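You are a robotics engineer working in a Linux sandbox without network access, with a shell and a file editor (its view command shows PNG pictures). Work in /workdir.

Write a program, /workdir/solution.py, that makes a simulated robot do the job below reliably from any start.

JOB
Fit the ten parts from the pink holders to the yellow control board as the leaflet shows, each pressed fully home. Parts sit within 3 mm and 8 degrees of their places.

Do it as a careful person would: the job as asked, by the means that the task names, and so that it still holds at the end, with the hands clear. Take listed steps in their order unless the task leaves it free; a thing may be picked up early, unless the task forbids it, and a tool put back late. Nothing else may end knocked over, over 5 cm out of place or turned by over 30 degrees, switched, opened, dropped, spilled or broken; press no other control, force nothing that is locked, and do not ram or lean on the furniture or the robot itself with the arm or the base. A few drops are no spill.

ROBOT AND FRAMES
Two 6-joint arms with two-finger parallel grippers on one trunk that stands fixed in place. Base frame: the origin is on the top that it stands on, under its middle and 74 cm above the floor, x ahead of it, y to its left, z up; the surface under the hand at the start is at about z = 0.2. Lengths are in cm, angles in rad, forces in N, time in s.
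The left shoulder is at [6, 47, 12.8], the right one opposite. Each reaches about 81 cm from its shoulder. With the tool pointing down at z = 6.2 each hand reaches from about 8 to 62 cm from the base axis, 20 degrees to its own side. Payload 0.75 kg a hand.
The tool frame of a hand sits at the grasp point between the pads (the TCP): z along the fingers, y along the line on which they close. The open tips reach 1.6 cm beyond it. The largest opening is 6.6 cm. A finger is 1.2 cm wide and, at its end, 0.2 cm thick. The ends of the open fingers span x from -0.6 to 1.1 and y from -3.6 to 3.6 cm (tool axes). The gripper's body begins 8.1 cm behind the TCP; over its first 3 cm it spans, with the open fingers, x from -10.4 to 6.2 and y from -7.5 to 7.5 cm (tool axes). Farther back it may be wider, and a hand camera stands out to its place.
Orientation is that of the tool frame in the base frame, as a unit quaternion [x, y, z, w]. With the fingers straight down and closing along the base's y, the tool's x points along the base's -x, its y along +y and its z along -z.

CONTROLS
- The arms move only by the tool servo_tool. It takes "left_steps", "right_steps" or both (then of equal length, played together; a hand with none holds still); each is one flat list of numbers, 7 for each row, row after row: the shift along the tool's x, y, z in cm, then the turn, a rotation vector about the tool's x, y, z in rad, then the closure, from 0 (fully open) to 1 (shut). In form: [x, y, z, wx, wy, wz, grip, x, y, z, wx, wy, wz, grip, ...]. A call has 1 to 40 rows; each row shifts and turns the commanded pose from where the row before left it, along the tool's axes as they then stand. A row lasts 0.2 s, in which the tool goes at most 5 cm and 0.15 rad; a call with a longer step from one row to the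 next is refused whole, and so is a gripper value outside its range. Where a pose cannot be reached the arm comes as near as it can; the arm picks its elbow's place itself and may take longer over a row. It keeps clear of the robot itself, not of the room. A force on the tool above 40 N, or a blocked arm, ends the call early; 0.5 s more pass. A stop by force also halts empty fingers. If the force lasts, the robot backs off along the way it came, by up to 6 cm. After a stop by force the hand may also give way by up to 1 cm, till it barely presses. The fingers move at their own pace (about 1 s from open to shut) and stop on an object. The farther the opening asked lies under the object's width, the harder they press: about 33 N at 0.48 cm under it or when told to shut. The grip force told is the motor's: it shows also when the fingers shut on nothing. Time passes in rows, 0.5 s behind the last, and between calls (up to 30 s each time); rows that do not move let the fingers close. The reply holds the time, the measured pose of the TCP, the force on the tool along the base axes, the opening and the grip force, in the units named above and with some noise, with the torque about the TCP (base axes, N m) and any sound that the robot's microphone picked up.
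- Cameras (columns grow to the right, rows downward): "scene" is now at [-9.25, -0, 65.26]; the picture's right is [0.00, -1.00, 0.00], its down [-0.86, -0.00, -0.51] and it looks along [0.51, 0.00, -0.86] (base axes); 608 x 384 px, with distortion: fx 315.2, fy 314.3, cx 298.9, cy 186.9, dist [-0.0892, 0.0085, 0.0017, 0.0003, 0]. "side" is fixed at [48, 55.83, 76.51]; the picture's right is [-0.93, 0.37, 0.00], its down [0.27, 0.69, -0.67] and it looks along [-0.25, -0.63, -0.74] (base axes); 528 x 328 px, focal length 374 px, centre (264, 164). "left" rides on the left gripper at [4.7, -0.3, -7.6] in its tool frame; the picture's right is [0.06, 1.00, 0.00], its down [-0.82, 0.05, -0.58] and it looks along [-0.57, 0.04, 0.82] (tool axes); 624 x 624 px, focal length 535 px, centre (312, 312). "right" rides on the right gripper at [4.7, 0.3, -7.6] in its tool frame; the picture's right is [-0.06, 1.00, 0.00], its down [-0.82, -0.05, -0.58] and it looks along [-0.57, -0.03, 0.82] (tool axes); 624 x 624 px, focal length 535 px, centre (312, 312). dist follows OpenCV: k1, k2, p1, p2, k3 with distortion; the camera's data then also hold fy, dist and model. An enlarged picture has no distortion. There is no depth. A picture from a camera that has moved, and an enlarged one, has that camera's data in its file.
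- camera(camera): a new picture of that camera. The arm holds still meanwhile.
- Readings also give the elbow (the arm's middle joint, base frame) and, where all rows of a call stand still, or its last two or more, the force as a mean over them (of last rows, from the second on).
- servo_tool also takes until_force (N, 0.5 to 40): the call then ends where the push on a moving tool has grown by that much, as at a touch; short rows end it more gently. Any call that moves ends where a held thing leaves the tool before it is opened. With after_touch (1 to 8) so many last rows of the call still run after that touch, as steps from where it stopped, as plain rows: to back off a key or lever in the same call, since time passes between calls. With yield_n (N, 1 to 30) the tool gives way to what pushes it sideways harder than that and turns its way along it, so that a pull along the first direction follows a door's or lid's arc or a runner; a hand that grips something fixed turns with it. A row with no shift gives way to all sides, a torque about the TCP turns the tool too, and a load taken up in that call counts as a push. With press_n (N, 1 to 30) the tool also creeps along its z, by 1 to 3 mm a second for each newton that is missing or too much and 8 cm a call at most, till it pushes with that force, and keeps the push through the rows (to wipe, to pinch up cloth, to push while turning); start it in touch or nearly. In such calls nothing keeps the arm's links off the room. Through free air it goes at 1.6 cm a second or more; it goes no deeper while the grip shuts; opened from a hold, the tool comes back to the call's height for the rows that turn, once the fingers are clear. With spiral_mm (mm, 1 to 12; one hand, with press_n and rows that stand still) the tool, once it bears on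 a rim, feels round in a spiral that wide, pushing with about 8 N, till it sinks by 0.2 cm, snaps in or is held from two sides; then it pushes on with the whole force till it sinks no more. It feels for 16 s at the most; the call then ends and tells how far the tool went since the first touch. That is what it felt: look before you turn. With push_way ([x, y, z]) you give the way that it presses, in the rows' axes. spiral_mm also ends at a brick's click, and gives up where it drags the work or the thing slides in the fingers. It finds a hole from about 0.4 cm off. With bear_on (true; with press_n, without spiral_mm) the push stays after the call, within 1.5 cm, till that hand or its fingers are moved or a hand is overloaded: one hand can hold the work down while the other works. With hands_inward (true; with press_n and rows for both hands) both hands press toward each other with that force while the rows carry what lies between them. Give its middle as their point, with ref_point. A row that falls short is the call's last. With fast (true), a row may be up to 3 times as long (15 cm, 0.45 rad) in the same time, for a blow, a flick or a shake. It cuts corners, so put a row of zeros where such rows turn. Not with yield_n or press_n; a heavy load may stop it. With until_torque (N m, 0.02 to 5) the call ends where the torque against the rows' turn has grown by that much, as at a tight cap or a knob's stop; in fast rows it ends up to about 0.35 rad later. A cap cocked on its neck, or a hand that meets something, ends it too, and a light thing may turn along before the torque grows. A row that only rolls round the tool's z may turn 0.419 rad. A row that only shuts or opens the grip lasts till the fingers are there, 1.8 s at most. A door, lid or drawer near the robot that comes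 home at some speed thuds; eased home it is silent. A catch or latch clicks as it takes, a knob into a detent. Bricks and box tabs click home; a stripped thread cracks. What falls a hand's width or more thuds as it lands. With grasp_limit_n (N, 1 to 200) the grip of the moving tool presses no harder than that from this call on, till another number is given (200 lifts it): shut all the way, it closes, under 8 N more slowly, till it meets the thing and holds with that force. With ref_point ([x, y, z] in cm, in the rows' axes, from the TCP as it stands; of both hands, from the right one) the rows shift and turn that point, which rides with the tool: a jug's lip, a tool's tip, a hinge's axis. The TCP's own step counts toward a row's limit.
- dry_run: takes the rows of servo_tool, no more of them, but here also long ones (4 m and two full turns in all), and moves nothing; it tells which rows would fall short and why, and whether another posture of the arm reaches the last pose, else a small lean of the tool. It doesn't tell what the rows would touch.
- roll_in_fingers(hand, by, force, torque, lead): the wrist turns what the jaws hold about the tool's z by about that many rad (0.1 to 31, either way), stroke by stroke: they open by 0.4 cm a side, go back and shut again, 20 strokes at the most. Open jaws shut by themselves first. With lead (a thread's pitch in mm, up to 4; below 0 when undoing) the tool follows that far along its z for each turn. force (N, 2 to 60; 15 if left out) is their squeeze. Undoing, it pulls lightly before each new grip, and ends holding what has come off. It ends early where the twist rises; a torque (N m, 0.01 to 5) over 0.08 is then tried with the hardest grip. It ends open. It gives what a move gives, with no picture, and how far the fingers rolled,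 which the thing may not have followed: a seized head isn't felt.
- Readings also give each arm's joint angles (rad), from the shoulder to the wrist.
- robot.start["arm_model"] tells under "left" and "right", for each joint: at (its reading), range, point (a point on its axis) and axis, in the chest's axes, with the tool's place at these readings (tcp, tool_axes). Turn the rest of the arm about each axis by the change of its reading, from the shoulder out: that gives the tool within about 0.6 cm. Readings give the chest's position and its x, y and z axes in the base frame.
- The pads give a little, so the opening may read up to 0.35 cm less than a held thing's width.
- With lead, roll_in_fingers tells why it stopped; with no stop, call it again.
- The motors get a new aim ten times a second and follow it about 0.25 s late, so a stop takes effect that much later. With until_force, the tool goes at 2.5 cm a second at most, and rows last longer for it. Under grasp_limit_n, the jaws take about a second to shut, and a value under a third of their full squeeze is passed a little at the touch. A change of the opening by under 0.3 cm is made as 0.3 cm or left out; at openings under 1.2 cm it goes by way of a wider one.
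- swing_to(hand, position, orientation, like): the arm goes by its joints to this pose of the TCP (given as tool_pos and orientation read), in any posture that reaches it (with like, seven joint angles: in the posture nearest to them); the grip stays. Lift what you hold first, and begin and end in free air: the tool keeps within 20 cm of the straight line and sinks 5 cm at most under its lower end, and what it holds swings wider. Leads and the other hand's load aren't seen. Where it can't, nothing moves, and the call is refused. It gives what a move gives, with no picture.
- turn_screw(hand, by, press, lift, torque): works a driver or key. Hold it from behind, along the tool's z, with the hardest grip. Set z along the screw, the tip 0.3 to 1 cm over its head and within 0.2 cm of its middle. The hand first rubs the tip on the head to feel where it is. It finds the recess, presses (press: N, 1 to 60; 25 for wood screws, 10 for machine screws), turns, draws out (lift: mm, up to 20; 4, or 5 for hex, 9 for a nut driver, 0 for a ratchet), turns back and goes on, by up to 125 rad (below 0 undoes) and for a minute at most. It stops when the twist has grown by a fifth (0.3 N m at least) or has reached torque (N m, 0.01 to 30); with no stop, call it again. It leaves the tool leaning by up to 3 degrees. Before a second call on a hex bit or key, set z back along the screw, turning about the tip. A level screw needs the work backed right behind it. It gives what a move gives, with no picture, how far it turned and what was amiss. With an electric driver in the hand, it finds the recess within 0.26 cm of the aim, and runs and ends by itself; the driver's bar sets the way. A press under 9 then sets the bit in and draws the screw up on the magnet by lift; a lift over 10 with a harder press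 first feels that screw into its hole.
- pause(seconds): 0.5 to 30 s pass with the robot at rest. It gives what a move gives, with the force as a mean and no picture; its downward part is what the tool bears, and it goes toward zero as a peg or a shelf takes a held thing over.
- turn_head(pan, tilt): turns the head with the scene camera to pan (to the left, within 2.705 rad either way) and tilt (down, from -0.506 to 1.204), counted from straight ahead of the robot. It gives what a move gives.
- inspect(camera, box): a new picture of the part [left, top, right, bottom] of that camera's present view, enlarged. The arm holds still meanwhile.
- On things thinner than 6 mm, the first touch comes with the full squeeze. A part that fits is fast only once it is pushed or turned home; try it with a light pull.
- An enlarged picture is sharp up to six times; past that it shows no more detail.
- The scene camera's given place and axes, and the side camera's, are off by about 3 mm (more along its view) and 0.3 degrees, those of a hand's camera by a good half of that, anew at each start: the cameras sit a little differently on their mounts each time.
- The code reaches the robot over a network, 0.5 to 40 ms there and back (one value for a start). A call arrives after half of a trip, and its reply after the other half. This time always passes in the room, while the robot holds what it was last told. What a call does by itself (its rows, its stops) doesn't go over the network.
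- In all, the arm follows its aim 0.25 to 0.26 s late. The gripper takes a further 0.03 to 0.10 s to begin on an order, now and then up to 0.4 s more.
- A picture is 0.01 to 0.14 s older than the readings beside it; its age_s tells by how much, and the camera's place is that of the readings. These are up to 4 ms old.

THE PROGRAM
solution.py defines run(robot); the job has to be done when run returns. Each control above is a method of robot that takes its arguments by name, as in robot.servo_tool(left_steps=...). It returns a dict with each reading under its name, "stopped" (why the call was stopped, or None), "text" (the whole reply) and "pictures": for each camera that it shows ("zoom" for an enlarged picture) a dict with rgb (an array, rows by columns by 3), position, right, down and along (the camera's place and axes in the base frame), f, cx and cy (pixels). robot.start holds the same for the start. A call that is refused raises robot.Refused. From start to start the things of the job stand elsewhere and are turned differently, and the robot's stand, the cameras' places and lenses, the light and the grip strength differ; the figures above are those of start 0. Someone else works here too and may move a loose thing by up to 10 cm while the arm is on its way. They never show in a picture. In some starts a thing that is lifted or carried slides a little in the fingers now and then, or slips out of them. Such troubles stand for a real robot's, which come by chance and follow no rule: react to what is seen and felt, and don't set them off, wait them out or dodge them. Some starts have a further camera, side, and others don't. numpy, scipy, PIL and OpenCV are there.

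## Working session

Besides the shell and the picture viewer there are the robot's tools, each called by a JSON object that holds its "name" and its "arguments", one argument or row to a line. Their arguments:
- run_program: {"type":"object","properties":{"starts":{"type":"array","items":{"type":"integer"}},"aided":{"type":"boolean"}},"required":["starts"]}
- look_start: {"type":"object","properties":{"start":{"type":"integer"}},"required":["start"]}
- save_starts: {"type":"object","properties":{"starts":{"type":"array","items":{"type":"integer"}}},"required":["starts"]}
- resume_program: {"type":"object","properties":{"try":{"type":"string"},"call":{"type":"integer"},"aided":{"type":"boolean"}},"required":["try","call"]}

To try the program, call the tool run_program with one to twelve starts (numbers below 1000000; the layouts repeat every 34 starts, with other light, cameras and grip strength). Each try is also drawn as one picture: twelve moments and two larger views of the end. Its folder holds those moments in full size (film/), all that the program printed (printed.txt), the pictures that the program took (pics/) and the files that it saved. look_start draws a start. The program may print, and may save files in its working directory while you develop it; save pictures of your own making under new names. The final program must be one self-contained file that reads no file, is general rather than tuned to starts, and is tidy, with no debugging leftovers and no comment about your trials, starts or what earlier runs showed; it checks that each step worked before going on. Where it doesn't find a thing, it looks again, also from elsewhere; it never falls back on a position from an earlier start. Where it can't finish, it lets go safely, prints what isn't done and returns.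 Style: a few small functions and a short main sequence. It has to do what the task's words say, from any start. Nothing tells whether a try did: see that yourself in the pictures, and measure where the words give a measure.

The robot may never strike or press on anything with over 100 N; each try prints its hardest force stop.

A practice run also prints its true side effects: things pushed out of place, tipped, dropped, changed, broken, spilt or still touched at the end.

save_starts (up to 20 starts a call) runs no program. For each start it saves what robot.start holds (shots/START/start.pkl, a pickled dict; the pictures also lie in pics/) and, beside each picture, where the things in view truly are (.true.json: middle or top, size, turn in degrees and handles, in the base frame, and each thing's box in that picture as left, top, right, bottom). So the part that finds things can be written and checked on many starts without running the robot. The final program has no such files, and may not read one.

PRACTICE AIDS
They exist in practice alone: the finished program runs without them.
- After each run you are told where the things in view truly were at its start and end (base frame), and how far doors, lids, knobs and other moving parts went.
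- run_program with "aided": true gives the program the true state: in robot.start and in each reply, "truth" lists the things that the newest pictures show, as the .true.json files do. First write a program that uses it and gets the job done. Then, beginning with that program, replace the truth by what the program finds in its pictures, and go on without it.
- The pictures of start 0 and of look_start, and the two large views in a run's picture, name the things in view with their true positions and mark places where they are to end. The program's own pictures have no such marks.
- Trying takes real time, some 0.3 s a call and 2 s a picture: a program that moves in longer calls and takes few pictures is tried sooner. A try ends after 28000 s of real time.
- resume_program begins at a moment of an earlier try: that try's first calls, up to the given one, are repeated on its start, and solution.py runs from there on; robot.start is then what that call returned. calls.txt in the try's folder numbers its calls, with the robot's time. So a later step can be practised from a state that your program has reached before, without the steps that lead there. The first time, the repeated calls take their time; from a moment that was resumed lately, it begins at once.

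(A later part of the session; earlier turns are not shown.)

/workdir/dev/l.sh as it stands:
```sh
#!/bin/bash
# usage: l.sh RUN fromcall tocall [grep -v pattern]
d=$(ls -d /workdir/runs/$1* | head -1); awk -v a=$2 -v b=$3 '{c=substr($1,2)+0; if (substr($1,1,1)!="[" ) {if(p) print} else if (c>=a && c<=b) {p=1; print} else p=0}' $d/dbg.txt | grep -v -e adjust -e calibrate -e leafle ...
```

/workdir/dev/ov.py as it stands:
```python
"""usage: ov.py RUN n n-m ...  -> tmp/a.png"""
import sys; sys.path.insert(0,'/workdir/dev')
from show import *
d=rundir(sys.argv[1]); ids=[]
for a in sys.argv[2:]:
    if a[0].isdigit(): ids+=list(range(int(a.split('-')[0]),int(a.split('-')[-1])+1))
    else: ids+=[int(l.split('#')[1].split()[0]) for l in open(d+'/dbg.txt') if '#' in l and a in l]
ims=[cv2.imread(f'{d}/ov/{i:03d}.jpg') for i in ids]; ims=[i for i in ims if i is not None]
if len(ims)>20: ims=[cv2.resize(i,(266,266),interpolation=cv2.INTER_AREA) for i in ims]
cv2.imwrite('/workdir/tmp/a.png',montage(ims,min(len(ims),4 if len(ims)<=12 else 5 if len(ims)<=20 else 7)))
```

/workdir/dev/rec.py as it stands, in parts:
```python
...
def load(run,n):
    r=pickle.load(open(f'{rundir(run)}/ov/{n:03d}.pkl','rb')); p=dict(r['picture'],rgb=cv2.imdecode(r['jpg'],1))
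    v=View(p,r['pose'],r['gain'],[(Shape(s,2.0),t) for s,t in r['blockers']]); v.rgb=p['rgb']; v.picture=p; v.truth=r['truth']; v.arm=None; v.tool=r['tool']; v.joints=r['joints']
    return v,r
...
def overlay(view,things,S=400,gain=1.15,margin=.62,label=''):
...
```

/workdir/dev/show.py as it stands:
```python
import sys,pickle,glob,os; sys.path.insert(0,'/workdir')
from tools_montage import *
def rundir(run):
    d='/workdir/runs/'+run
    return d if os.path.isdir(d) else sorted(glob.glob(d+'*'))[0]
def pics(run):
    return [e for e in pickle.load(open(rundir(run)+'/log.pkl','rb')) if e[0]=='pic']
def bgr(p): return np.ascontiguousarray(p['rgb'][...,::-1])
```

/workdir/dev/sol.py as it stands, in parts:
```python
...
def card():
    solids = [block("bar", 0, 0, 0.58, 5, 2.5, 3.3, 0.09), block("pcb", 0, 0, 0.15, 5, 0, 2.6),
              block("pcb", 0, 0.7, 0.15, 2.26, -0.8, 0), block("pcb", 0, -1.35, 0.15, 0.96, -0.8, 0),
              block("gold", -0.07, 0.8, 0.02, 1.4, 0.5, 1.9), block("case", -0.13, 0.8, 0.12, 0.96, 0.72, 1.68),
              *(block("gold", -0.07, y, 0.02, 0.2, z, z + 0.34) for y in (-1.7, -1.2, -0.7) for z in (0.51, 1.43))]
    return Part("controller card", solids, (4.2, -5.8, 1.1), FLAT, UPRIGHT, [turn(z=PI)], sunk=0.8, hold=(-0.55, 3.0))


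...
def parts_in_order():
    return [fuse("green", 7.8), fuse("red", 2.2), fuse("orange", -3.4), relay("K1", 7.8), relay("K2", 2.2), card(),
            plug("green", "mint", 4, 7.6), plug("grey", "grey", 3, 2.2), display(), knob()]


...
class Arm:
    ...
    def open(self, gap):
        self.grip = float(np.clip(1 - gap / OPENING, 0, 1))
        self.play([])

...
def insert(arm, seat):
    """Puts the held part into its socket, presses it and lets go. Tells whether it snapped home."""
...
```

{"name": "run_program", "arguments": {
  "starts": [2,3,4,5,6,7],
  "aided": true
}}

```text
start 2: the program ran to its end; ended at 1911 s after 1500 calls; force stops 0; side effects: none; picture: runs/029_start2/film.png
truly, at the start (base frame, cm): blue plug-in relay middle [30.6, 11.6, 1.5], turned 123.0 degrees; blue plug-in relay middle [46.6, 10.3, 1.5], turned -168.0 degrees; green controller card middle [40.6, -24.5, 3.2], turned -72.0 degrees; green blade fuse middle [40.1, 8.3, 0.8], turned 90.0 degrees; red blade fuse middle [42.0, -10.3, 0.6], turned -178.0 degrees; orange blade fuse middle [24.0, 10.6, 0.8], turned -175.0 degrees; green terminal plug middle [23.0, 4.7, 0.9], turned 102.0 degrees; grey terminal plug middle [22.0, 26.7, 0.9], turned -66.0 degrees; red display module middle [41.7, -33.0, 1.1], turned 172.0 degrees; black knob middle [42.2, -17.9, 1.0], turned 179.0 degrees; pink parts holder middle [35.5, -26.2, 1.4], turned -72.0 degrees; pink parts holder middle [30.5, 20.3, 1.1], turned -87.0 degrees; control board leaflet middle [62.2, -4.0, 13.4], turned -92.0 degrees; brass thumb nut middle [28.4, 32.2, 0.9], turned 90.0 degrees; ferrite bar middle [35.4, 41.0, 0.7], turned -94.0 degrees; copper secondary coil middle [26.6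, 41.0, 1.2], turned -86.0 degrees
truly, at the end (base frame, cm): blue plug-in relay middle [36.1, 5.8, 4.7], turned -89.0 degrees; blue plug-in relay middle [36.2, 0.2, 4.8], turned -89.0 degrees; green controller card middle [36.3, -7.8, 5.1], turned -90.0 degrees; green blade fuse middle [31.8, 5.8, 4.6], turned -90.0 degrees; red blade fuse middle [31.8, 0.2, 4.6], turned -90.0 degrees; orange blade fuse middle [31.8, -5.4, 4.6], turned 90.0 degrees; green terminal plug middle [27.6, 5.6, 4.2], turned -90.0 degrees; grey terminal plug middle [27.5, 0.2, 4.2], turned -90.0 degrees; red display module middle [27.5, -6.0, 4.0], turned -90.0 degrees; black knob middle [31.4, -10.8, 4.7], turned -117.0 degrees; copper secondary coil middle [26.6, 41.0, 1.2], turned -86.0 degrees; brass thumb nut middle [28.4, 32.2, 0.9], turned 90.0 degrees; pink parts holder middle [35.2, -26.3, 1.4], turned -73.0 degrees; ferrite bar middle [35.4, 41.0, 0.7], turned -94.0 degrees; pink parts holder middle [30.5, 20.3, 1.1], turned -87.0 degrees; transformer foot plate middle [27.9, 55.0, 4.2], turned -90.0 degrees
Setback: the right arm met something
Setback: the right arm met something
Setback: the right arm met something
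Setback: the controller card does not go in
Setback: missed the grey plug
Setback: the right arm met something
Setback: the grey plug is not in its socket
Setback: the display is not where it seemed to be
Setback: the right arm met something
All ten parts are fitted.

start 3: the program ran to its end; ended at 1974 s after 1635 calls; force stops 0; side effects: none; picture: runs/029_start3/film.png
truly, at the start (base frame, cm): blue plug-in relay middle [40.1, 0.3, 1.5], turned -13.0 degrees; blue plug-in relay middle [42.4, 28.4, 1.5], turned -90.0 degrees; green controller card middle [28.5, -26.2, 3.2], turned -78.0 degrees; green blade fuse middle [40.9, -12.0, 0.6], turned -90.0 degrees; red blade fuse middle [42.3, -26.8, 0.6], turned -174.0 degrees; orange blade fuse middle [38.0, 13.8, 0.6], turned -30.0 degrees; green terminal plug middle [40.1, 5.8, 0.9], turned -28.0 degrees; grey terminal plug middle [32.4, 16.0, 0.9], turned -11.0 degrees; red display module middle [15.5, -14.3, 1.1], turned -107.0 degrees; black knob middle [39.2, -18.7, 1.0], turned -88.0 degrees; control board leaflet middle [55.8, -0.4, 13.4], turned -95.0 degrees; pink parts holder middle [28.5, 23.2, 1.1], turned -93.0 degrees; pink parts holder middle [23.3, -27.4, 1.4], turned -78.0 degrees; brass thumb nut middle [23.4, 32.2, 0.9], turned 90.0 degrees; ferrite bar middle [30.4, 41.0, 0.7], turned -94.0 degrees; copper secondary coil middle [21.6, 41.0, 1.2], turned -86.0 degrees
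truly, at the end (base frame, cm): blue plug-in relay middle [31.2, 0.2, 4.7], turned -90.0 degrees; blue plug-in relay middle [31.1, 5.8, 4.8], turned -91.0 degrees; green controller card middle [44.5, 50.3, 2.0], turned 95.0 degrees; green blade fuse middle [26.7, 5.8, 4.6], turned -90.0 degrees; red blade fuse middle [26.7, 0.2, 4.6], turned -90.0 degrees; orange blade fuse middle [26.8, -5.4, 4.6], turned 90.0 degrees; green terminal plug middle [22.5, 5.6, 4.2], turned -90.0 degrees; grey terminal plug middle [22.5, 0.2, 4.2], turned -90.0 degrees; red display module middle [22.5, -6.0, 4.0], turned -90.0 degrees; black knob middle [26.4, -10.8, 4.7], turned -147.0 degrees; brass thumb nut middle [23.4, 32.2, 0.9], turned 90.0 degrees; copper secondary coil middle [21.6, 41.0, 1.2], turned -86.0 degrees; ferrite bar middle [30.4, 41.0, 0.7], turned -94.0 degrees; pink parts holder middle [23.0, -27.5, 1.4], turned -78.0 degrees; pink parts holder middle [28.5, 23.4, 1.1], turned -92.0 degrees; transformer foot plate middle [22.9, 55.0, 4.2], turned -90.0 degrees
Setback: the controller card does not go in
Setback: the controller card is not in its socket
Setback: the controller card is not where it seemed to be
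Setback: the controller card is not in its socket
Setback: the controller card is nowhere to be seen
Setback: the controller card is nowhere to be seen
Not done: controller card

start 4: the program ran to its end; ended at 2117 s after 1564 calls; force stops 2, the hardest at 50 N; side effects: none; picture: runs/029_start4/film.png
truly, at the start (base frame, cm): blue plug-in relay middle [36.5, -5.7, 1.6], turned 0.0 degrees; blue plug-in relay middle [17.0, 24.9, 1.5], turned 178.0 degrees; green controller card middle [37.4, -27.8, 3.2], turned -101.0 degrees; green blade fuse middle [43.4, 15.1, 0.6], turned 79.0 degrees; red blade fuse middle [16.8, -22.7, 0.6], turned 131.0 degrees; orange blade fuse middle [14.8, -2.1, 0.4], turned -115.0 degrees; green terminal plug middle [37.6, 12.7, 0.9], turned 64.0 degrees; grey terminal plug middle [42.3, 25.7, 0.9], turned 152.0 degrees; red display module middle [17.1, -9.2, 1.2], turned 140.0 degrees; black knob middle [28.6, -30.5, 2.8], turned -123.0 degrees; pink parts holder middle [32.1, -26.8, 1.4], turned -101.0 degrees; control board leaflet middle [53.7, -10.1, 13.4], turned -88.0 degrees; pink parts holder middle [29.8, 21.4, 1.1], turned -101.0 degrees; brass thumb nut middle [23.4, 32.2, 0.9], turned 90.0 degrees
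truly, at the end (base frame, cm): blue plug-in relay middle [31.2, 0.2, 4.8], turned -90.0 degrees; blue plug-in relay middle [31.1, 5.8, 4.8], turned -90.0 degrees; green controller card middle [31.4, -7.8, 5.1], turned -90.0 degrees; green blade fuse middle [26.7, 5.8, 4.6], turned -90.0 degrees; red blade fuse middle [26.8, 0.2, 4.6], turned -90.0 degrees; orange blade fuse middle [26.7, -5.4, 4.6], turned 90.0 degrees; green terminal plug middle [22.5, 5.6, 4.2], turned -90.0 degrees; grey terminal plug middle [42.3, 25.7, 0.9], turned 152.0 degrees; red display module middle [22.5, -6.0, 4.0], turned -90.0 degrees; black knob middle [28.4, -30.6, 2.8], turned -123.0 degrees; brass thumb nut middle [23.4, 32.2, 0.9], turned 90.0 degrees; copper secondary coil middle [21.6, 40.7, 1.2], turned -85.0 degrees; pink parts holder middle [31.9, -26.9, 1.4], turned -101.0 degrees; ferrite bar middle [30.5, 41.0, 0.7], turned -94.0 degrees; pink parts holder middle [29.8, 21.4, 1.1], turned -101.0 degrees; transformer foot plate middle [22.9, 55.0, 4.2], turned -90.0 degrees
Setback: the green fuse does not go in
Setback: lost sight of the green fuse
Setback: the controller card is not in its socket
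Setback: the controller card is not in its socket
Setback: the green plug is not in its socket
Setback: the grey plug is not where it seemed to be
Setback: the grey plug is not where it seemed to be
Setback: the grey plug is not where it seemed to be
Setback: lost sight of the grey plug
Setback: lost sight of the grey plug
Setback: lost sight of the grey plug
Setback: the display is not where it seemed to be
Setback: the display is not where it seemed to be
Setback: the display is not where it seemed to be
Setback: lost sight of the knob
Setback: the left arm met something
Setback: the knob is not where it seemed to be
Setback: the left arm met something
Setback: the knob is not where it seemed to be
Setback: missed the knob
Not done: grey plug, knob

start 5: the program ran to its end; ended at 2366 s after 1767 calls; force stops 0; side effects: none; picture: runs/029_start5/film.png
truly, at the start (base frame, cm): blue plug-in relay middle [40.2, 10.8, 1.5], turned 31.0 degrees; blue plug-in relay middle [18.0, 2.2, 1.5], turned -171.0 degrees; green controller card middle [33.6, -23.9, 3.2], turned -97.0 degrees; green blade fuse middle [18.0, 29.4, 0.6], turned 156.0 degrees; red blade fuse middle [41.5, -15.1, 0.6], turned 58.0 degrees; orange blade fuse middle [42.2, -5.6, 0.6], turned -172.0 degrees; green terminal plug middle [26.0, 15.0, 0.9], turned -89.0 degrees; grey terminal plug middle [19.6, 11.3, 1.2], turned 120.0 degrees; red display module middle [41.5, -26.3, 1.3], turned 15.0 degrees; black knob middle [14.0, -28.7, 1.0], turned -99.0 degrees; pink parts holder middle [28.2, -23.3, 1.4], turned -97.0 degrees; pink parts holder middle [31.7, 21.8, 1.1], turned -99.0 degrees; control board leaflet middle [56.9, -0.5, 13.4], turned -89.0 degrees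; brass thumb nut middle [23.4, 32.2, 0.9], turned 90.0 degrees; copper secondary coil middle [21.6, 41.0, 1.2], turned -86.0 degrees; ferrite bar middle [30.5, 41.0, 0.7], turned -94.0 degrees
truly, at the end (base frame, cm): blue plug-in relay middle [31.1, 5.8, 4.8], turned -89.0 degrees; blue plug-in relay middle [31.2, 0.2, 4.8], turned -90.0 degrees; green controller card middle [12.6, -1.8, 0.2], turned -152.0 degrees; green blade fuse middle [26.8, 5.8, 4.6], turned 90.0 degrees; red blade fuse middle [26.7, 0.2, 4.6], turned -90.0 degrees; orange blade fuse middle [26.8, -5.4, 4.6], turned 90.0 degrees; green terminal plug middle [22.6, 5.6, 4.2], turned -90.0 degrees; grey terminal plug middle [22.5, 0.2, 4.2], turned -91.0 degrees; red display module middle [22.5, -6.0, 4.0], turned -90.0 degrees; black knob middle [26.4, -10.8, 4.7], turned 111.0 degrees; brass thumb nut middle [23.4, 32.2, 0.9], turned 90.0 degrees; copper secondary coil middle [21.6, 41.0, 1.2], turned -86.0 degrees; ferrite bar middle [30.5, 41.0, 0.7], turned -94.0 degrees; pink parts holder middle [28.1, -23.3, 1.4], turned -97.0 degrees; pink parts holder middle [31.7, 21.8, 1.1], turned -99.0 degrees; transformer foot plate middle [23.0, 55.0, 4.2], turned -90.0 degrees
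Setback: lost sight of the green fuse
Setback: the green fuse is not in its socket
Setback: the green fuse is not where it seemed to be
Setback: the controller card does not go in
Setback: the controller card cannot be brought over its socket
Setback: the controller card is not where it seemed to be
Setback: the controller card is not where it seemed to be
Setback: the controller card is nowhere to be seen
Setback: the controller card is not where it seemed to be
Setback: the green plug has to be taken anew from the table
Setback: the knob has to be taken anew from the table
Setback: the knob has to be taken anew from the table
Not done: controller card

start 6: the program ran to its end; ended at 1512 s after 1112 calls; force stops 0; side effects: tf leaflet was pushed out of place; picture: runs/029_start6/film.png
truly, at the start (base frame, cm): blue plug-in relay middle [23.0, 11.0, 1.8], turned 90.0 degrees; blue plug-in relay middle [41.5, 16.3, 1.5], turned 134.0 degrees; green controller card middle [37.1, -28.5, 3.2], turned -104.0 degrees; green blade fuse middle [16.9, -0.7, 0.6], turned 150.0 degrees; red blade fuse middle [42.7, -12.0, 0.6], turned -97.0 degrees; orange blade fuse middle [51.5, 22.5, 0.6], turned -80.0 degrees; green terminal plug middle [17.3, 23.3, 0.9], turned 50.0 degrees; grey terminal plug middle [41.0, 3.5, 0.9], turned 160.0 degrees; red display module middle [40.5, -6.0, 1.1], turned 147.0 degrees; black knob middle [22.6, -27.9, 1.1], turned 74.0 degrees; pink parts holder middle [28.5, 19.5, 1.1], turned -90.0 degrees; pink parts holder middle [31.8, -27.2, 1.4], turned -104.0 degrees; brass thumb nut middle [23.4, 32.2, 0.9], turned 90.0 degrees; control board leaflet middle [56.6, -4.6, 13.4], turned -88.0 degrees; ferrite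 bar middle [30.5, 41.0, 0.7], turned -94.0 degrees; copper secondary coil middle [21.6, 41.0, 1.2], turned -86.0 degrees
truly, at the end (base frame, cm): blue plug-in relay middle [31.2, 0.2, 4.7], turned -90.0 degrees; blue plug-in relay middle [31.2, 5.8, 4.7], turned -89.0 degrees; green controller card middle [31.3, -7.8, 5.1], turned -90.0 degrees; green blade fuse middle [26.7, 5.8, 4.6], turned 90.0 degrees; red blade fuse middle [26.7, 0.2, 4.6], turned -90.0 degrees; orange blade fuse middle [26.8, -5.4, 4.6], turned -90.0 degrees; green terminal plug middle [22.5, 5.6, 4.2], turned -90.0 degrees; grey terminal plug middle [22.6, 0.2, 4.2], turned -90.0 degrees; red display module middle [22.5, -6.0, 4.0], turned -90.0 degrees; black knob middle [26.3, -10.8, 4.7], turned -19.0 degrees; brass thumb nut middle [23.4, 32.2, 0.9], turned 90.0 degrees; copper secondary coil middle [21.6, 41.0, 1.2], turned -86.0 degrees; pink parts holder middle [31.7, -27.2, 1.4], turned -105.0 degrees; ferrite bar middle [30.5, 41.0, 0.7], turned -94.0 degrees; pink parts holder middle [28.5, 19.5, 1.1], turned -90.0 degrees; transformer foot plate middle [23.0, 55.0, 4.2], turned -90.0 degrees
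Setback: the relay K1 has to be taken anew from the table
Setback: the green plug has to be taken anew from the table
Setback: the display has to be taken anew from the table
Setback: the knob has to be taken anew from the table
All ten parts are fitted.

start 7: the program ran to its end; ended at 1528 s after 1209 calls; force stops 0; side effects: none; picture: runs/029_start7/film.png
truly, at the start (base frame, cm): blue plug-in relay middle [51.3, 21.1, 1.5], turned 78.0 degrees; blue plug-in relay middle [39.9, 5.9, 1.9], turned 58.0 degrees; green controller card middle [42.8, -29.5, 3.2], turned -87.0 degrees; green blade fuse middle [24.1, -5.3, 1.0], turned -179.0 degrees; red blade fuse middle [22.9, -28.5, 0.6], turned 136.0 degrees; orange blade fuse middle [20.2, 1.2, 0.4], turned 97.0 degrees; green terminal plug middle [22.0, -15.2, 0.9], turned -97.0 degrees; grey terminal plug middle [42.3, -0.9, 0.9], turned 176.0 degrees; red display module middle [44.8, -7.7, 1.2], turned 180.0 degrees; black knob middle [40.8, -20.9, 1.1], turned -178.0 degrees; yellow primary coil middle [34.0, 64.0, 1.2], turned -95.0 degrees; pink parts holder middle [37.4, -29.8, 1.4], turned -87.0 degrees; three-legged ferrite core middle [25.5, 64.5, 2.9], turned -87.0 degrees; steel clamp yoke middle [37.5, 50.0, 0.7], turned -88.0 degrees; transformer foot plate middle [28.0, 50.0, 4.2], turned -90.0 degrees; transformer leaflet middle [58.8, 50.0, 13.4], turned -90.0 degrees
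truly, at the end (base frame, cm): blue plug-in relay middle [36.2, -4.8, 4.8], turned -91.0 degrees; blue plug-in relay middle [36.2, 0.8, 4.8], turned -90.0 degrees; green controller card middle [36.4, -12.9, 5.2], turned -90.0 degrees; green blade fuse middle [31.8, 0.8, 4.6], turned -90.0 degrees; red blade fuse middle [31.7, -4.8, 4.6], turned 90.0 degrees; orange blade fuse middle [31.8, -10.4, 4.6], turned 90.0 degrees; green terminal plug middle [27.5, 0.6, 4.2], turned -90.0 degrees; grey terminal plug middle [27.5, -4.8, 4.2], turned -90.0 degrees; red display module middle [27.6, -11.0, 4.0], turned -90.0 degrees; black knob middle [31.4, -15.8, 4.7], turned -79.0 degrees; copper secondary coil middle [26.6, 36.0, 1.2], turned -86.0 degrees; pink parts holder middle [37.2, -29.8, 1.4], turned -88.0 degrees; brass thumb nut middle [28.4, 27.2, 0.9], turned 90.0 degrees; ferrite bar middle [35.5, 36.0, 0.7], turned -94.0 degrees; transformer foot plate middle [28.0, 50.0, 4.2], turned -90.0 degrees; steel clamp yoke middle [37.5, 50.0, 0.7], turned -88.0 degrees
Setback: missed the green fuse
Setback: the controller card is not in its socket
Setback: the controller card has to be taken anew from the table
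Setback: the knob has to be taken anew from the table
All ten parts are fitted.
```

```bash
cd /workdir; for s in 2 3 4 5 6 7; do tail -1 runs/029_start$s/dbg.txt | cut -c1-30; done; rm -rf runs/029_start*/pics; python3 dev/ins.py 029 | grep -e == -e card -e "not in" -e "not go" | cut -c1-220
```

```text
[1498 1906s 2095r324] #578 STA
[1633 1968s 2262r390] #734 STA
[1560 2109s 2439r548] SETBACK 
[1765 2361s 2728r576] #759 STA
[1110 1507s 1664r290] #413 STA
[1207 1524s 1689r274] #468 STA
== 029_start2
734 controller card 0.77 | right 1.18 0.58 2.00  | 0.35/1 -0.01/0 0.04/3 (0.05) 0.01/0 0.09/1 (0.09) 0.04/1 -0.02/2 -0.02/3 0.14/1 (0.15) 0.03/5 | tilt 1/11 0/12 0/12 | []  the controller card does not go in
927 controller card 0.62 | left 3.45 5.00 6.40 > 1.42 0.58 | -0.15/0 0.02/4 0.07/2 (0.07) 0.21/1 (0.33) | tilt 1/4 1/4 1/4 | ['-0.22 0.52:36F', '-0.03 0.65:35F'] 
1238 grey plug 0.86 | left 2.97 2.25 3.60 > 1.93 1.40 | -0.24/1 0.16/3 (0.22) | tilt 1/1 2/3 | ['0.23 0.45:36F']  the grey plug is not in its socket
== 029_start3
688 controller card 0.74 | right 1.11 0.58 2.00  | 0.27/1 0.01/0 -0.01/5 0.03/2 0.10/1 (0.11) 0.02/1 -0.05/4 -0.01/4 -0.08/3 0.10/4 (0.12) | tilt 1/4 1/5 1/6 | []  the controller card does not go in
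914 controller card 0.68 | left 3.46 5.00 6.40 > 1.42 0.58 | 0.22/2 0.47/5 | tilt 0/6 0/6 | ['-0.11 0.45:36F']  the controller card is not in its socket
1032 controller card 0.73 | right 5.23 5.00 6.40 > 3.22 0.58 | -0.15/1 -0.10/5 -0.21/3 -0.11/5 -0.14/2 -0.15/2 0.70/5 | tilt 2/3 1/6 1/7 | ['-0.06 0.22:36F']  the controller card is not in its socket
== 029_start4
132 green fuse 0.61 | left 4.22 2.90 4.30 > 1.78 0.87 | -0.05/0 -0.07/4 -0.21/5 -0.23/4 -0.24/2 -0.26/0 -0.26/1 -0.22/1 -0.26/3 -0.29/4 | tilt 1/2 0/4 0/6 | []  the green fuse does not go in
862 controller card 0.78 | right 1.09 0.58 2.00  | -0.24/0 -0.16/0 0.48/1 | tilt 1/6 5/6 1/7 | ['-0.04 0.18:36F']  the controller card is not in its socket
949 controller card 0.75 | right 5.13 5.00 6.40 > 3.05 0.58 | -0.05/0 -0.06/3 -0.10/3 0.05/3 (0.51) | tilt 1/1 0/3 0/4 | ['0.90 0.26:36T']  the controller card is not in its socket
1058 controller card 0.84 | right 0.61 5.00 6.40  | -0.06/0 0.11/3 (0.39) | tilt 1/1 0/1 | ['0.00 0.74:22T'] 
1139 green plug 0.88 | left 4.10 3.00 4.40 > 2.67 1.40 | -0.28/1 0.07/2 (0.07) 0.20/0 (0.26) | tilt 1/2 2/2 0/1 | ['0.36 0.89:32T', '0.18 0.38:35F']  the green plug is not in its socket
== 029_start5
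153 green fuse 0.80 | left 5.16 2.90 4.30 > 2.96 0.87 | -0.11/0 -0.19/4 -0.25/3 -0.28/1 -0.25/1 -0.19/0 -0.26/1 -0.15/0 -0.23/3 0.26/3 | tilt 0/4 0/8 0/9 | ['0.04 0.40:36F']  the green fuse is not in its socket
964 controller card 0.61 | right 1.08 0.58 2.00  | 0.07/1 -0.30/2 -0.16/0 -0.29/3 -0.28/2 -0.28/4 -0.16/1 -0.30/2 -0.30/5 -0.23/5 | tilt 1/5 0/5 1/5 | []  the controller card does not go in
1182 None | left 3.45 5.00 6.40 > 1.42 0.58 |  | tilt  | []  the controller card cannot be brought over its socket
== 029_start6
629 controller card 0.66 | right 1.08 0.58 2.00  | -0.18/1 0.17/0 (0.46) | tilt 1/1 1/4 | ['0.10 0.57:32T'] 
== 029_start7
558 controller card 0.75 | right 1.08 0.58 2.00  | 0.27/0 0.09/1 (0.11) 0.14/1 (0.15) 0.08/2 (0.09) 0.08/5 (0.06) 0.07/1 (0.06) 0.10/0 (0.10) 0.05/2 (0.06) 0.13/0 (0.26) | tilt 0/9 0/9 1/10 | ['-0.10 0.28:36F']  the cont
768 controller card 0.64 | left 3.68 5.00 6.40 > 1.42 0.58 | -0.04/2 0.21/1 (0.43) | tilt 1/5 1/3 | ['-0.02 0.59:22T'] 
```

```bash
cd /workdir && W=150 dev/l.sh 029_start2 712 760 "stock\|plans\|seat" | head -50
```

```text
713 CK part5_713 call 708
716 #288 examine controller card 0.81 [23.18 4.45 4. 1.22 1.04] true [40.6, -24.5, 3.2] err [0.07 -0.1 -0.07] yaw -0 tilt 2/0
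718 #289 track controller card 0.88 [-11.53] true [40.6, -24.5, 3.2] err [0.09 0.01 -0.29] yaw -0 tilt 2/0
718 #290 track controller card 0.79 [-20.87] true [40.6, -24.5, 3.2] err [0.14 -0.01 -0.27] yaw -1 tilt 1/0
718 #291 track controller card 0.88 [-20.87] true [40.6, -24.5, 3.2] err [0.1 0.01 -0.29] yaw -0 tilt 1/0
718 pick right 1.18 0.58 2.00 [0. 0. -1.] [0. -0.8 2.8]
724 #292 track controller card 0.64 [-21.] true [40.6, -24.5, 3.2] err [0.11 -0.05 -0.12] yaw -0 tilt 1/0
726 #293 track controller card 0.58 [-21.12] true [40.6, -24.5, 3.2] err [0.13 -0.01 -0.07] yaw -0 tilt 1/0
729 grasp [-0.01 -0.16 -0.05 0. 0. -0.01]
730 gap 0.37 0.58
733 #294 track controller card 0.57 [-21.24] true [40.2, -24.8, 9.8] err [0.11 -0.05 0.11] yaw -0 tilt 2/0
733 SLID 11.79 9.13 [-0.73 -0. 0.97 0. -0.15 0. ]
733 #295 track controller card 0.77 [-21.24] true [40.2, -24.8, 9.8] err [0.22 -0.49 -0.82] yaw 0 tilt 12/0
733 held [0.3 -0.09 3.6 ] 0.37
734 CK hover5 call 734
735 #296 track controller card 0.77 [-21.24] true [36.2, -7.7, 9.6] err [-0.02 -0.32 -0.9 ] yaw 1 tilt 1/11
735 held [0.3 -0.17 3.55] 0.37
737 #297 track controller card 0.77 [-21.24] true [36.4, -7.5, 8.2] err [0.06 -0.3 -0.92] yaw 0 tilt 1/12
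737 held [0.3 -0.07 3.54] 0.37
739 #298 track controller card 0.78 [-21.24] true [36.2, -8.0, 7.2] err [0.01 -0.25 -0.85] yaw 0 tilt 0/12
739 held [0.3 -0.17 3.54] 0.37
741 #299 track controller card 0.78 [-21.24] true [36.2, -8.0, 6.9] err [0.11 -0.3 -0.9 ] yaw 0 tilt 0/12
741 held [0.3 -0.07 3.53] 0.37
743 #300 track controller card 0.79 [-21.24] true [36.1, -8.2, 7.0] err [0.01 -0.28 -0.89] yaw 0 tilt 1/11
743 held [0.31 -0.17 3.53] 0.37
745 #301 track controller card 0.78 [-21.24] true [36.4, -8.0, 6.7] err [0.08 -0.27 -0.82] yaw 0 tilt 0/12
745 held [0.31 -0.07 3.53] 0.37
747 #302 track controller card 0.78 [-21.24] true [36.5, -7.9, 6.2] err [0.05 -0.29 -0.88] yaw 0 tilt 1/11
747 held [0.3 -0.08 3.53] 0.37
747 DIVE [0. -0.55] 1 [0.03 -0.07 -0.25] 0.35 [0.8, 2.5, 6.8]
749 #303 track controller card 0.78 [-21.24] true [36.3, -7.7, 6.7] err [-0.03 -0.28 -0.84] yaw 1 tilt 1/11
749 held [0.3 -0.17 3.53] 0.37
751 #304 track controller card 0.78 [-21.24] true [36.4, -7.5, 6.3] err [0.1 -0.24 -0.86] yaw 0 tilt 1/12
751 held [0.3 -0.08 3.52] 0.37
753 #305 track controller card 0.79 [-21.24] true [36.6, -7.3, 6.2] err [0.03 -0.31 -0.87] yaw 0 tilt 0/12
753 held [0.3 -0.16 3.52] 0.37
753 DIVE [0. 0.] 0 [0.04 -0.02 -0.11] -0.01 [-2.9, -4.3, 7.7]
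755 #306 track controller card 0.81 [-21.24] true [36.3, -7.5, 7.0] err [0.11 -0.29 -0.91] yaw 1 tilt 1/11
755 held [0.3 -0.08 3.52] 0.37
757 #307 track controller card 0.80 [-21.24] true [36.4, -7.5, 6.6] err [-0.04 -0.3 -0.84] yaw 1 tilt 0/12
757 held [0.3 -0.17 3.54] 0.37
759 #308 track controller card 0.81 [-21.24] true [36.3, -7.6, 6.9] err [0.04 -0.28 -0.88] yaw 0 tilt 1/11
759 held [0.3 -0.07 3.52] 0.37
```

```bash
cd /workdir && python3 dev/ov.py 029_start2 293 294 295 298 && cp tmp/a.png tmp/b.png && python3 - <<'EOF'
import sys; sys.path.insert(0,'dev')
from rec import *
parts={p.name:p for p in parts_in_order()}; card=parts['controller card']
ims=[]
for s in (3,4,5,7):
    run=f'029_start{s}'; L=[l for l in open(rundir(run)+'/dbg.txt')]
    i=[k for k,l in enumerate(L) if 'CK hover5' in l][0]
    l=[l for l in L[i:] if 'track contr' in l][2]; n=int(l.split('#')[1].split()[0]); print(l.strip()[:150], [x.split('] ',1)[1].strip() for x in L[i-12:i] if ' pick ' in x or 'gap' in x or 'SLID' in x])
    v,r=load(run,n); ims.append(overlay(v,[(card.shape,r['T'][0])],label=run))
cv2.imwrite('tmp/a.png',np.vstack([cv2.imread('tmp/b.png'),np.hstack(ims)]))
EOF
```

```text
[693 808s 929r125] #277 track controller card 0.65 [-16.04] true [31.3, -8.1, 7.0] err [-0.17 -0.28 -0.58] yaw 0 tilt 1/3 ['pick right 1.11 0.58 2.00 [ 0.  0. -1.] [ 0.  -0.8  2.4]', 'gap 0.29 0.58', 'SLID 12.25 8.44 [-0.18 -0.07  0.47 -0.    0.01  0.  ]']
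[867 999s 1168r167] #365 track controller card 0.66 [-16.11] true [31.4, -8.5, 6.6] err [-0.33  0.15 -0.03] yaw 1 tilt 0/6 ['pick right 1.09 0.58 2.00 [ 0. -0. -1.] [ 0.  -0.8  2.4]', 'gap 0.25 0.58']
[969 1112s 1298r193] #406 track controller card 0.63 [-11.34] true [31.4, -8.4, 7.0] err [-0.18  0.1  -0.02] yaw -0 tilt 1/4 ['pick right 1.08 0.58 2.00 [ 0.  0. -1.] [ 0.  -0.8  2.4]', 'gap 0.26 0.58']
[563 734s 804r129] #221 track controller card 0.74 [-22.36] true [36.5, -13.0, 7.1] err [-0.09 -0.45 -0.56] yaw 1 tilt 0/8 ['pick right 1.08 0.58 2.00 [ 0. -0. -1.] [ 0.  -0.8  2.4]', 'gap 0.23 0.58', 'SLID 9.64 7.30 [-0.71 -0.08  0.5  -0.   -0.17  0.  ]']
```

View /workdir/tmp/a.png

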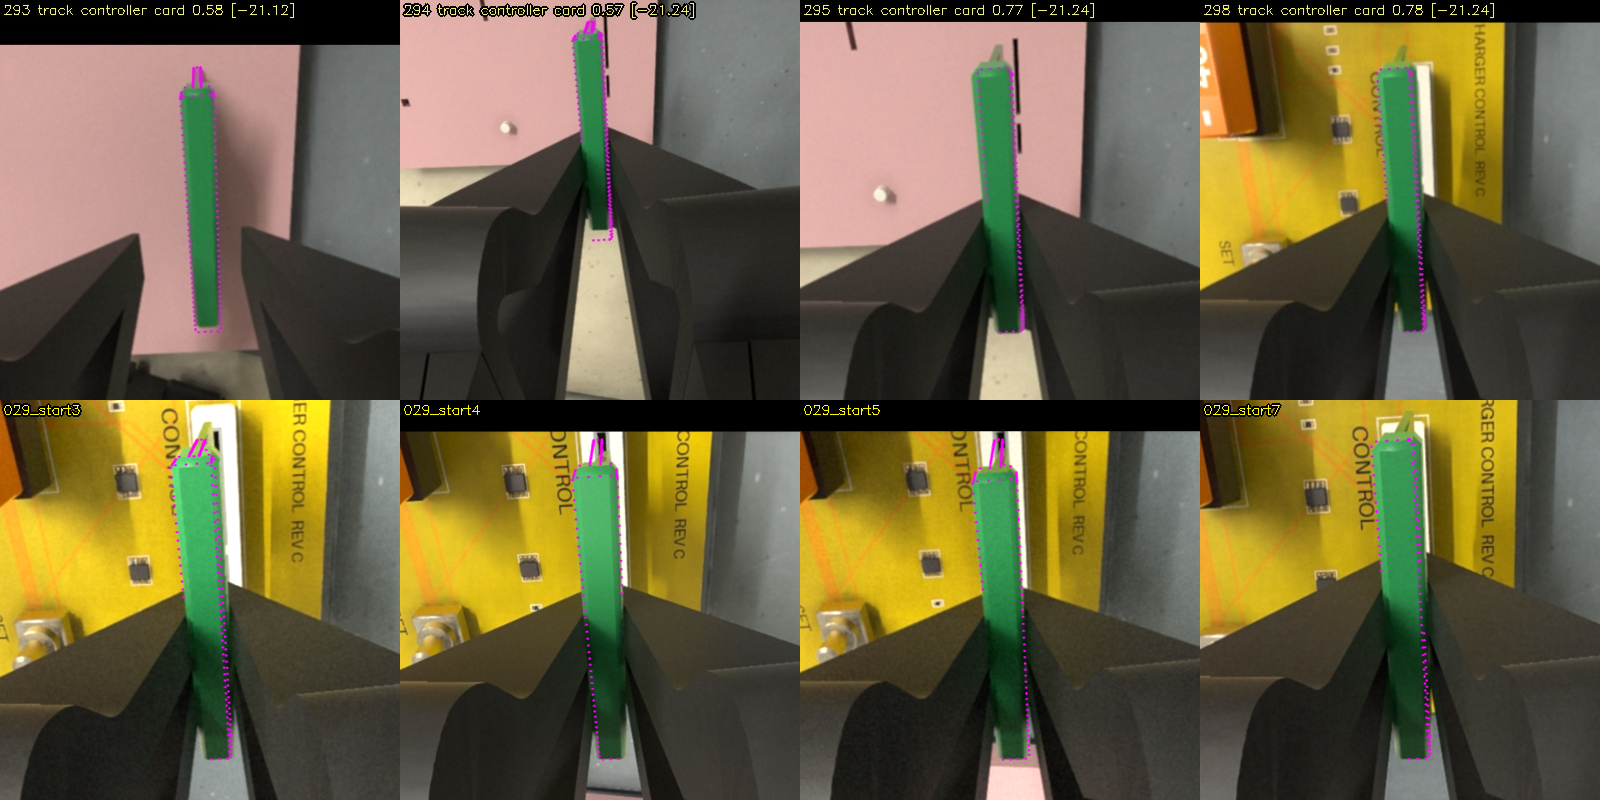

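```bash
cd /workdir
grep -n -B4 "met something" runs/029_start2/dbg.txt | sed 's/  */ /g' | cut -c1-170 | grep -v sighting | head -40; echo; grep leaflet runs/029_start6/dbg.txt | cut -c1-80 | awk 'NR<=16'
```

```text
105-[116 143s 194r44] #71 track green fuse 0.49 [] true [15.2, -0.4, 9.2] err [ 0. 0.13 -0.33] yaw 2 tilt 18/20
106-[116 143s 194r44] SLID 11.39 6.00 [-0.15 -0.01 0.01 0. -0.64 0. ]
107-[116 143s 194r44] #72 track green fuse 0.67 [] true [15.2, -0.4, 9.2] err [ 0.16 0.23 -0.19] yaw 2 tilt 19/20
108-[116 143s 194r44] held [ 0.94 -0.09 2.62] 2.82
109:[121 152s 203r44] SETBACK the right arm met something
--
125-[147 200s 251r54] #80 track green fuse 0.82 [] true [13.4, 0.6, 0.4] err [-0.03 0.2 -0.28] yaw 1 tilt 88/88
126-[147 200s 251r54] #81 track green fuse 0.80 [] true [13.4, 0.6, 0.4] err [ 0.1 0.1 -0.27] yaw -0 tilt 86/88
127-[147 200s 255r59] plans [('left', 5.4), ('right', 3.0)]
128-[147 200s 255r59] pick right 3.04 2.90 4.30 [-1. 0. -0.07] [1.49 0. 1.42]
129:[152 216s 265r59] SETBACK the right arm met something
--
142-[168 248s 296r68] #87 track green fuse 0.83 [] true [13.4, 0.6, 0.4] err [-0.05 0.16 -0.33] yaw 1 tilt 88/88
143-[168 248s 296r68] #88 track green fuse 0.79 [] true [13.4, 0.6, 0.4] err [ 0.12 0.09 -0.32] yaw -0 tilt 86/88
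144-[168 248s 299r71] plans [('left', 5.6), ('right', 3.0)]
145-[168 248s 299r71] pick right 3.05 2.90 4.30 [-1. 0. -0.06] [1.49 0. 1.42]
146:[173 263s 308r71] SETBACK the right arm met something
--
1258-[1175 1487s 1650r258] held [0.25 0.36 1.54] 2.38
1259-[1175 1487s 1651r259] meeting 1.83 2.25 [ 0. 0. -1.] [0.25 0. 2.15] [15. 0. 9.]
1260-[1177 1492s 1656r259] #473 track grey plug 0.74 [-23.3] true [15.1, -0.2, 9.3] err [ 0.11 0.22 -0.01] yaw -2 tilt 69/69
1261-[1177 1492s 1656r259] held [0.25 0.36 1.53] 2.38
1262:[1182 1501s 1663r259] SETBACK the right arm met something
--
1395-[1337 1715s 1876r297] #518 track display 0.81 [-14.25] true [41.7, -33.0, 1.1] err [ 0.08 -0.2 -0.49] yaw 2 tilt 89/90
1396-[1337 1715s 1876r297] #519 track display 0.84 [-14.25] true [41.7, -33.0, 1.1] err [ 0.15 0.07 -0.46] yaw 0 tilt 90/90
1397-[1337 1715s 1878r299] plans [('right', 2.6)]
1398-[1337 1715s 1878r299] pick right 2.60 4.60 6.00 [ 1. 0. -0.] [-1.05 0. 0.91]
1399:[1342 1727s 1884r299] SETBACK the right arm met something

[14 6s 9r1] leaflet 26.00 47.19 -4.67 -2.29
[14 6s 9r1] leaflet 9.66 63.94 38.50 1.15
[90 93s 135r31] leaflet 26.00 47.19 -4.67 -2.29
[90 93s 135r31] leaflet 9.68 63.94 38.50 1.15
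[192 216s 270r47] leaflet 26.00 47.19 -4.67 -2.29
[192 216s 270r47] leaflet 9.67 63.94 38.50 1.15
[279 327s 384r59] leaflet 26.00 47.19 -4.67 -2.29
[279 327s 384r59] leaflet 9.66 63.94 38.50 1.15
[389 456s 524r76] leaflet 26.00 47.19 -4.67 -2.29
[389 456s 524r76] leaflet 9.75 63.94 38.50 1.15
[441 557s 636r97] leaflet 26.00 47.19 -4.67 -2.29
[441 557s 636r98] leaflet 9.75 63.94 38.50 1.15
[530 673s 772r115] leaflet 26.00 47.19 -4.67 -2.29
[530 673s 772r115] leaflet 9.75 63.94 38.50 1.15
[606 749s 859r123] leaflet 26.00 47.19 -4.67 -2.29
[606 749s 859r123] leaflet 9.74 63.94 38.50 1.15
```

View /workdir/runs/029_start6/film.png

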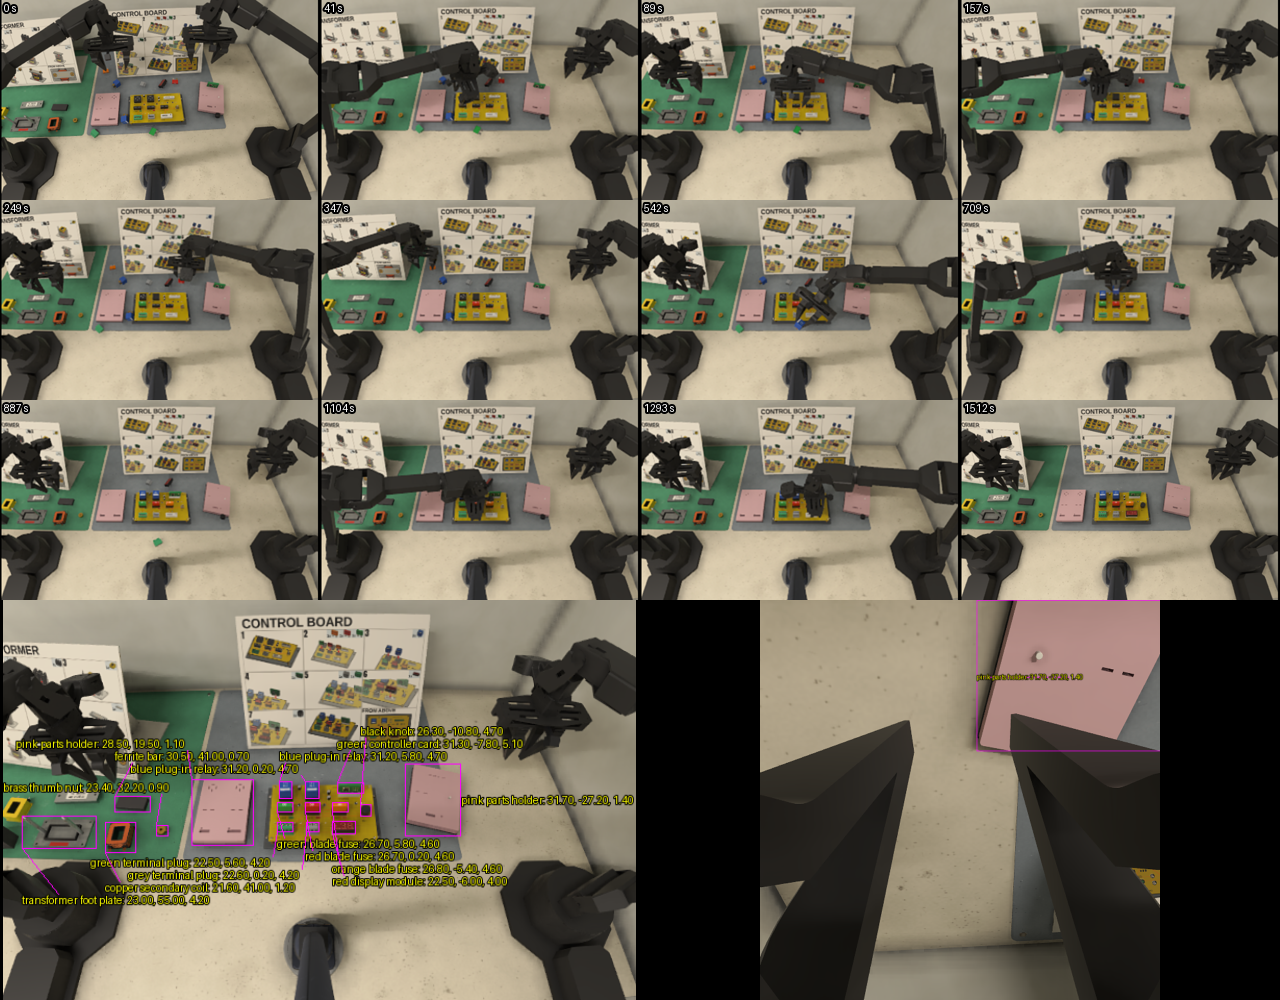

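```bash
cd /workdir && for d in runs/028* runs/029*; do echo $d $(grep leaflet $d/dbg.txt | head -2 | cut -d']' -f2 | sed 's/leaflet//'); done; python3 - <<'EOF'
import json,glob,numpy as np,cv2
for s in range(34):
    T={}
    for f in glob.glob(f'/workdir/shots/{s}/pics/*.true.json'):
        j=json.load(open(f)); j=j if isinstance(j,list) else j.get('things',j)
        for t in j:
            if 'leaflet' in t['name'] or 'ferrite bar' in t['name']: T[t['name'][:7]]=t['centre'][:2]+[t['yaw']]
    if 'transfo' in T: print(s,T['transfo'],T.get('ferrite'),end=' | ')
ims=[cv2.imread(sorted(glob.glob(f'/workdir/runs/029_start{s}/ov/chart*'))[0]) for s in (2,4,6,7)]
cv2.imwrite('/workdir/tmp/a.png',np.vstack([np.hstack(ims[:2]),np.hstack(ims[2:])]))
EOF
```

```text
runs/028_start0 25.95 45.85 -8.83 -2.29 12.30 63.89 36.00 1.15
runs/028_start1 26.00 53.33 -3.33 -0.00 9.63 63.98 40.50 1.15
runs/029_start2 26.00 53.02 -3.67 2.29 9.89 63.97 40.17 1.15
runs/029_start3 26.00 46.36 0.33 4.58 7.24 44.00 55.17 -0.00
runs/029_start4 25.81 44.08 -10.33 -2.29 12.82 63.85 34.33 1.15
runs/029_start5 26.00 47.33 -0.67 -0.00 7.22 44.71 55.33 2.29
runs/029_start6 26.00 47.19 -4.67 -2.29 9.66 63.94 38.50 1.15
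runs/029_start7 26.00 51.52 -6.00 4.58 10.42 49.84 50.17 2.29
7 [58.8, 50.0, -90.0] None | 18 [58.8, 45.0, -90.0] [35.4, 31.0, -94.0] | 
```

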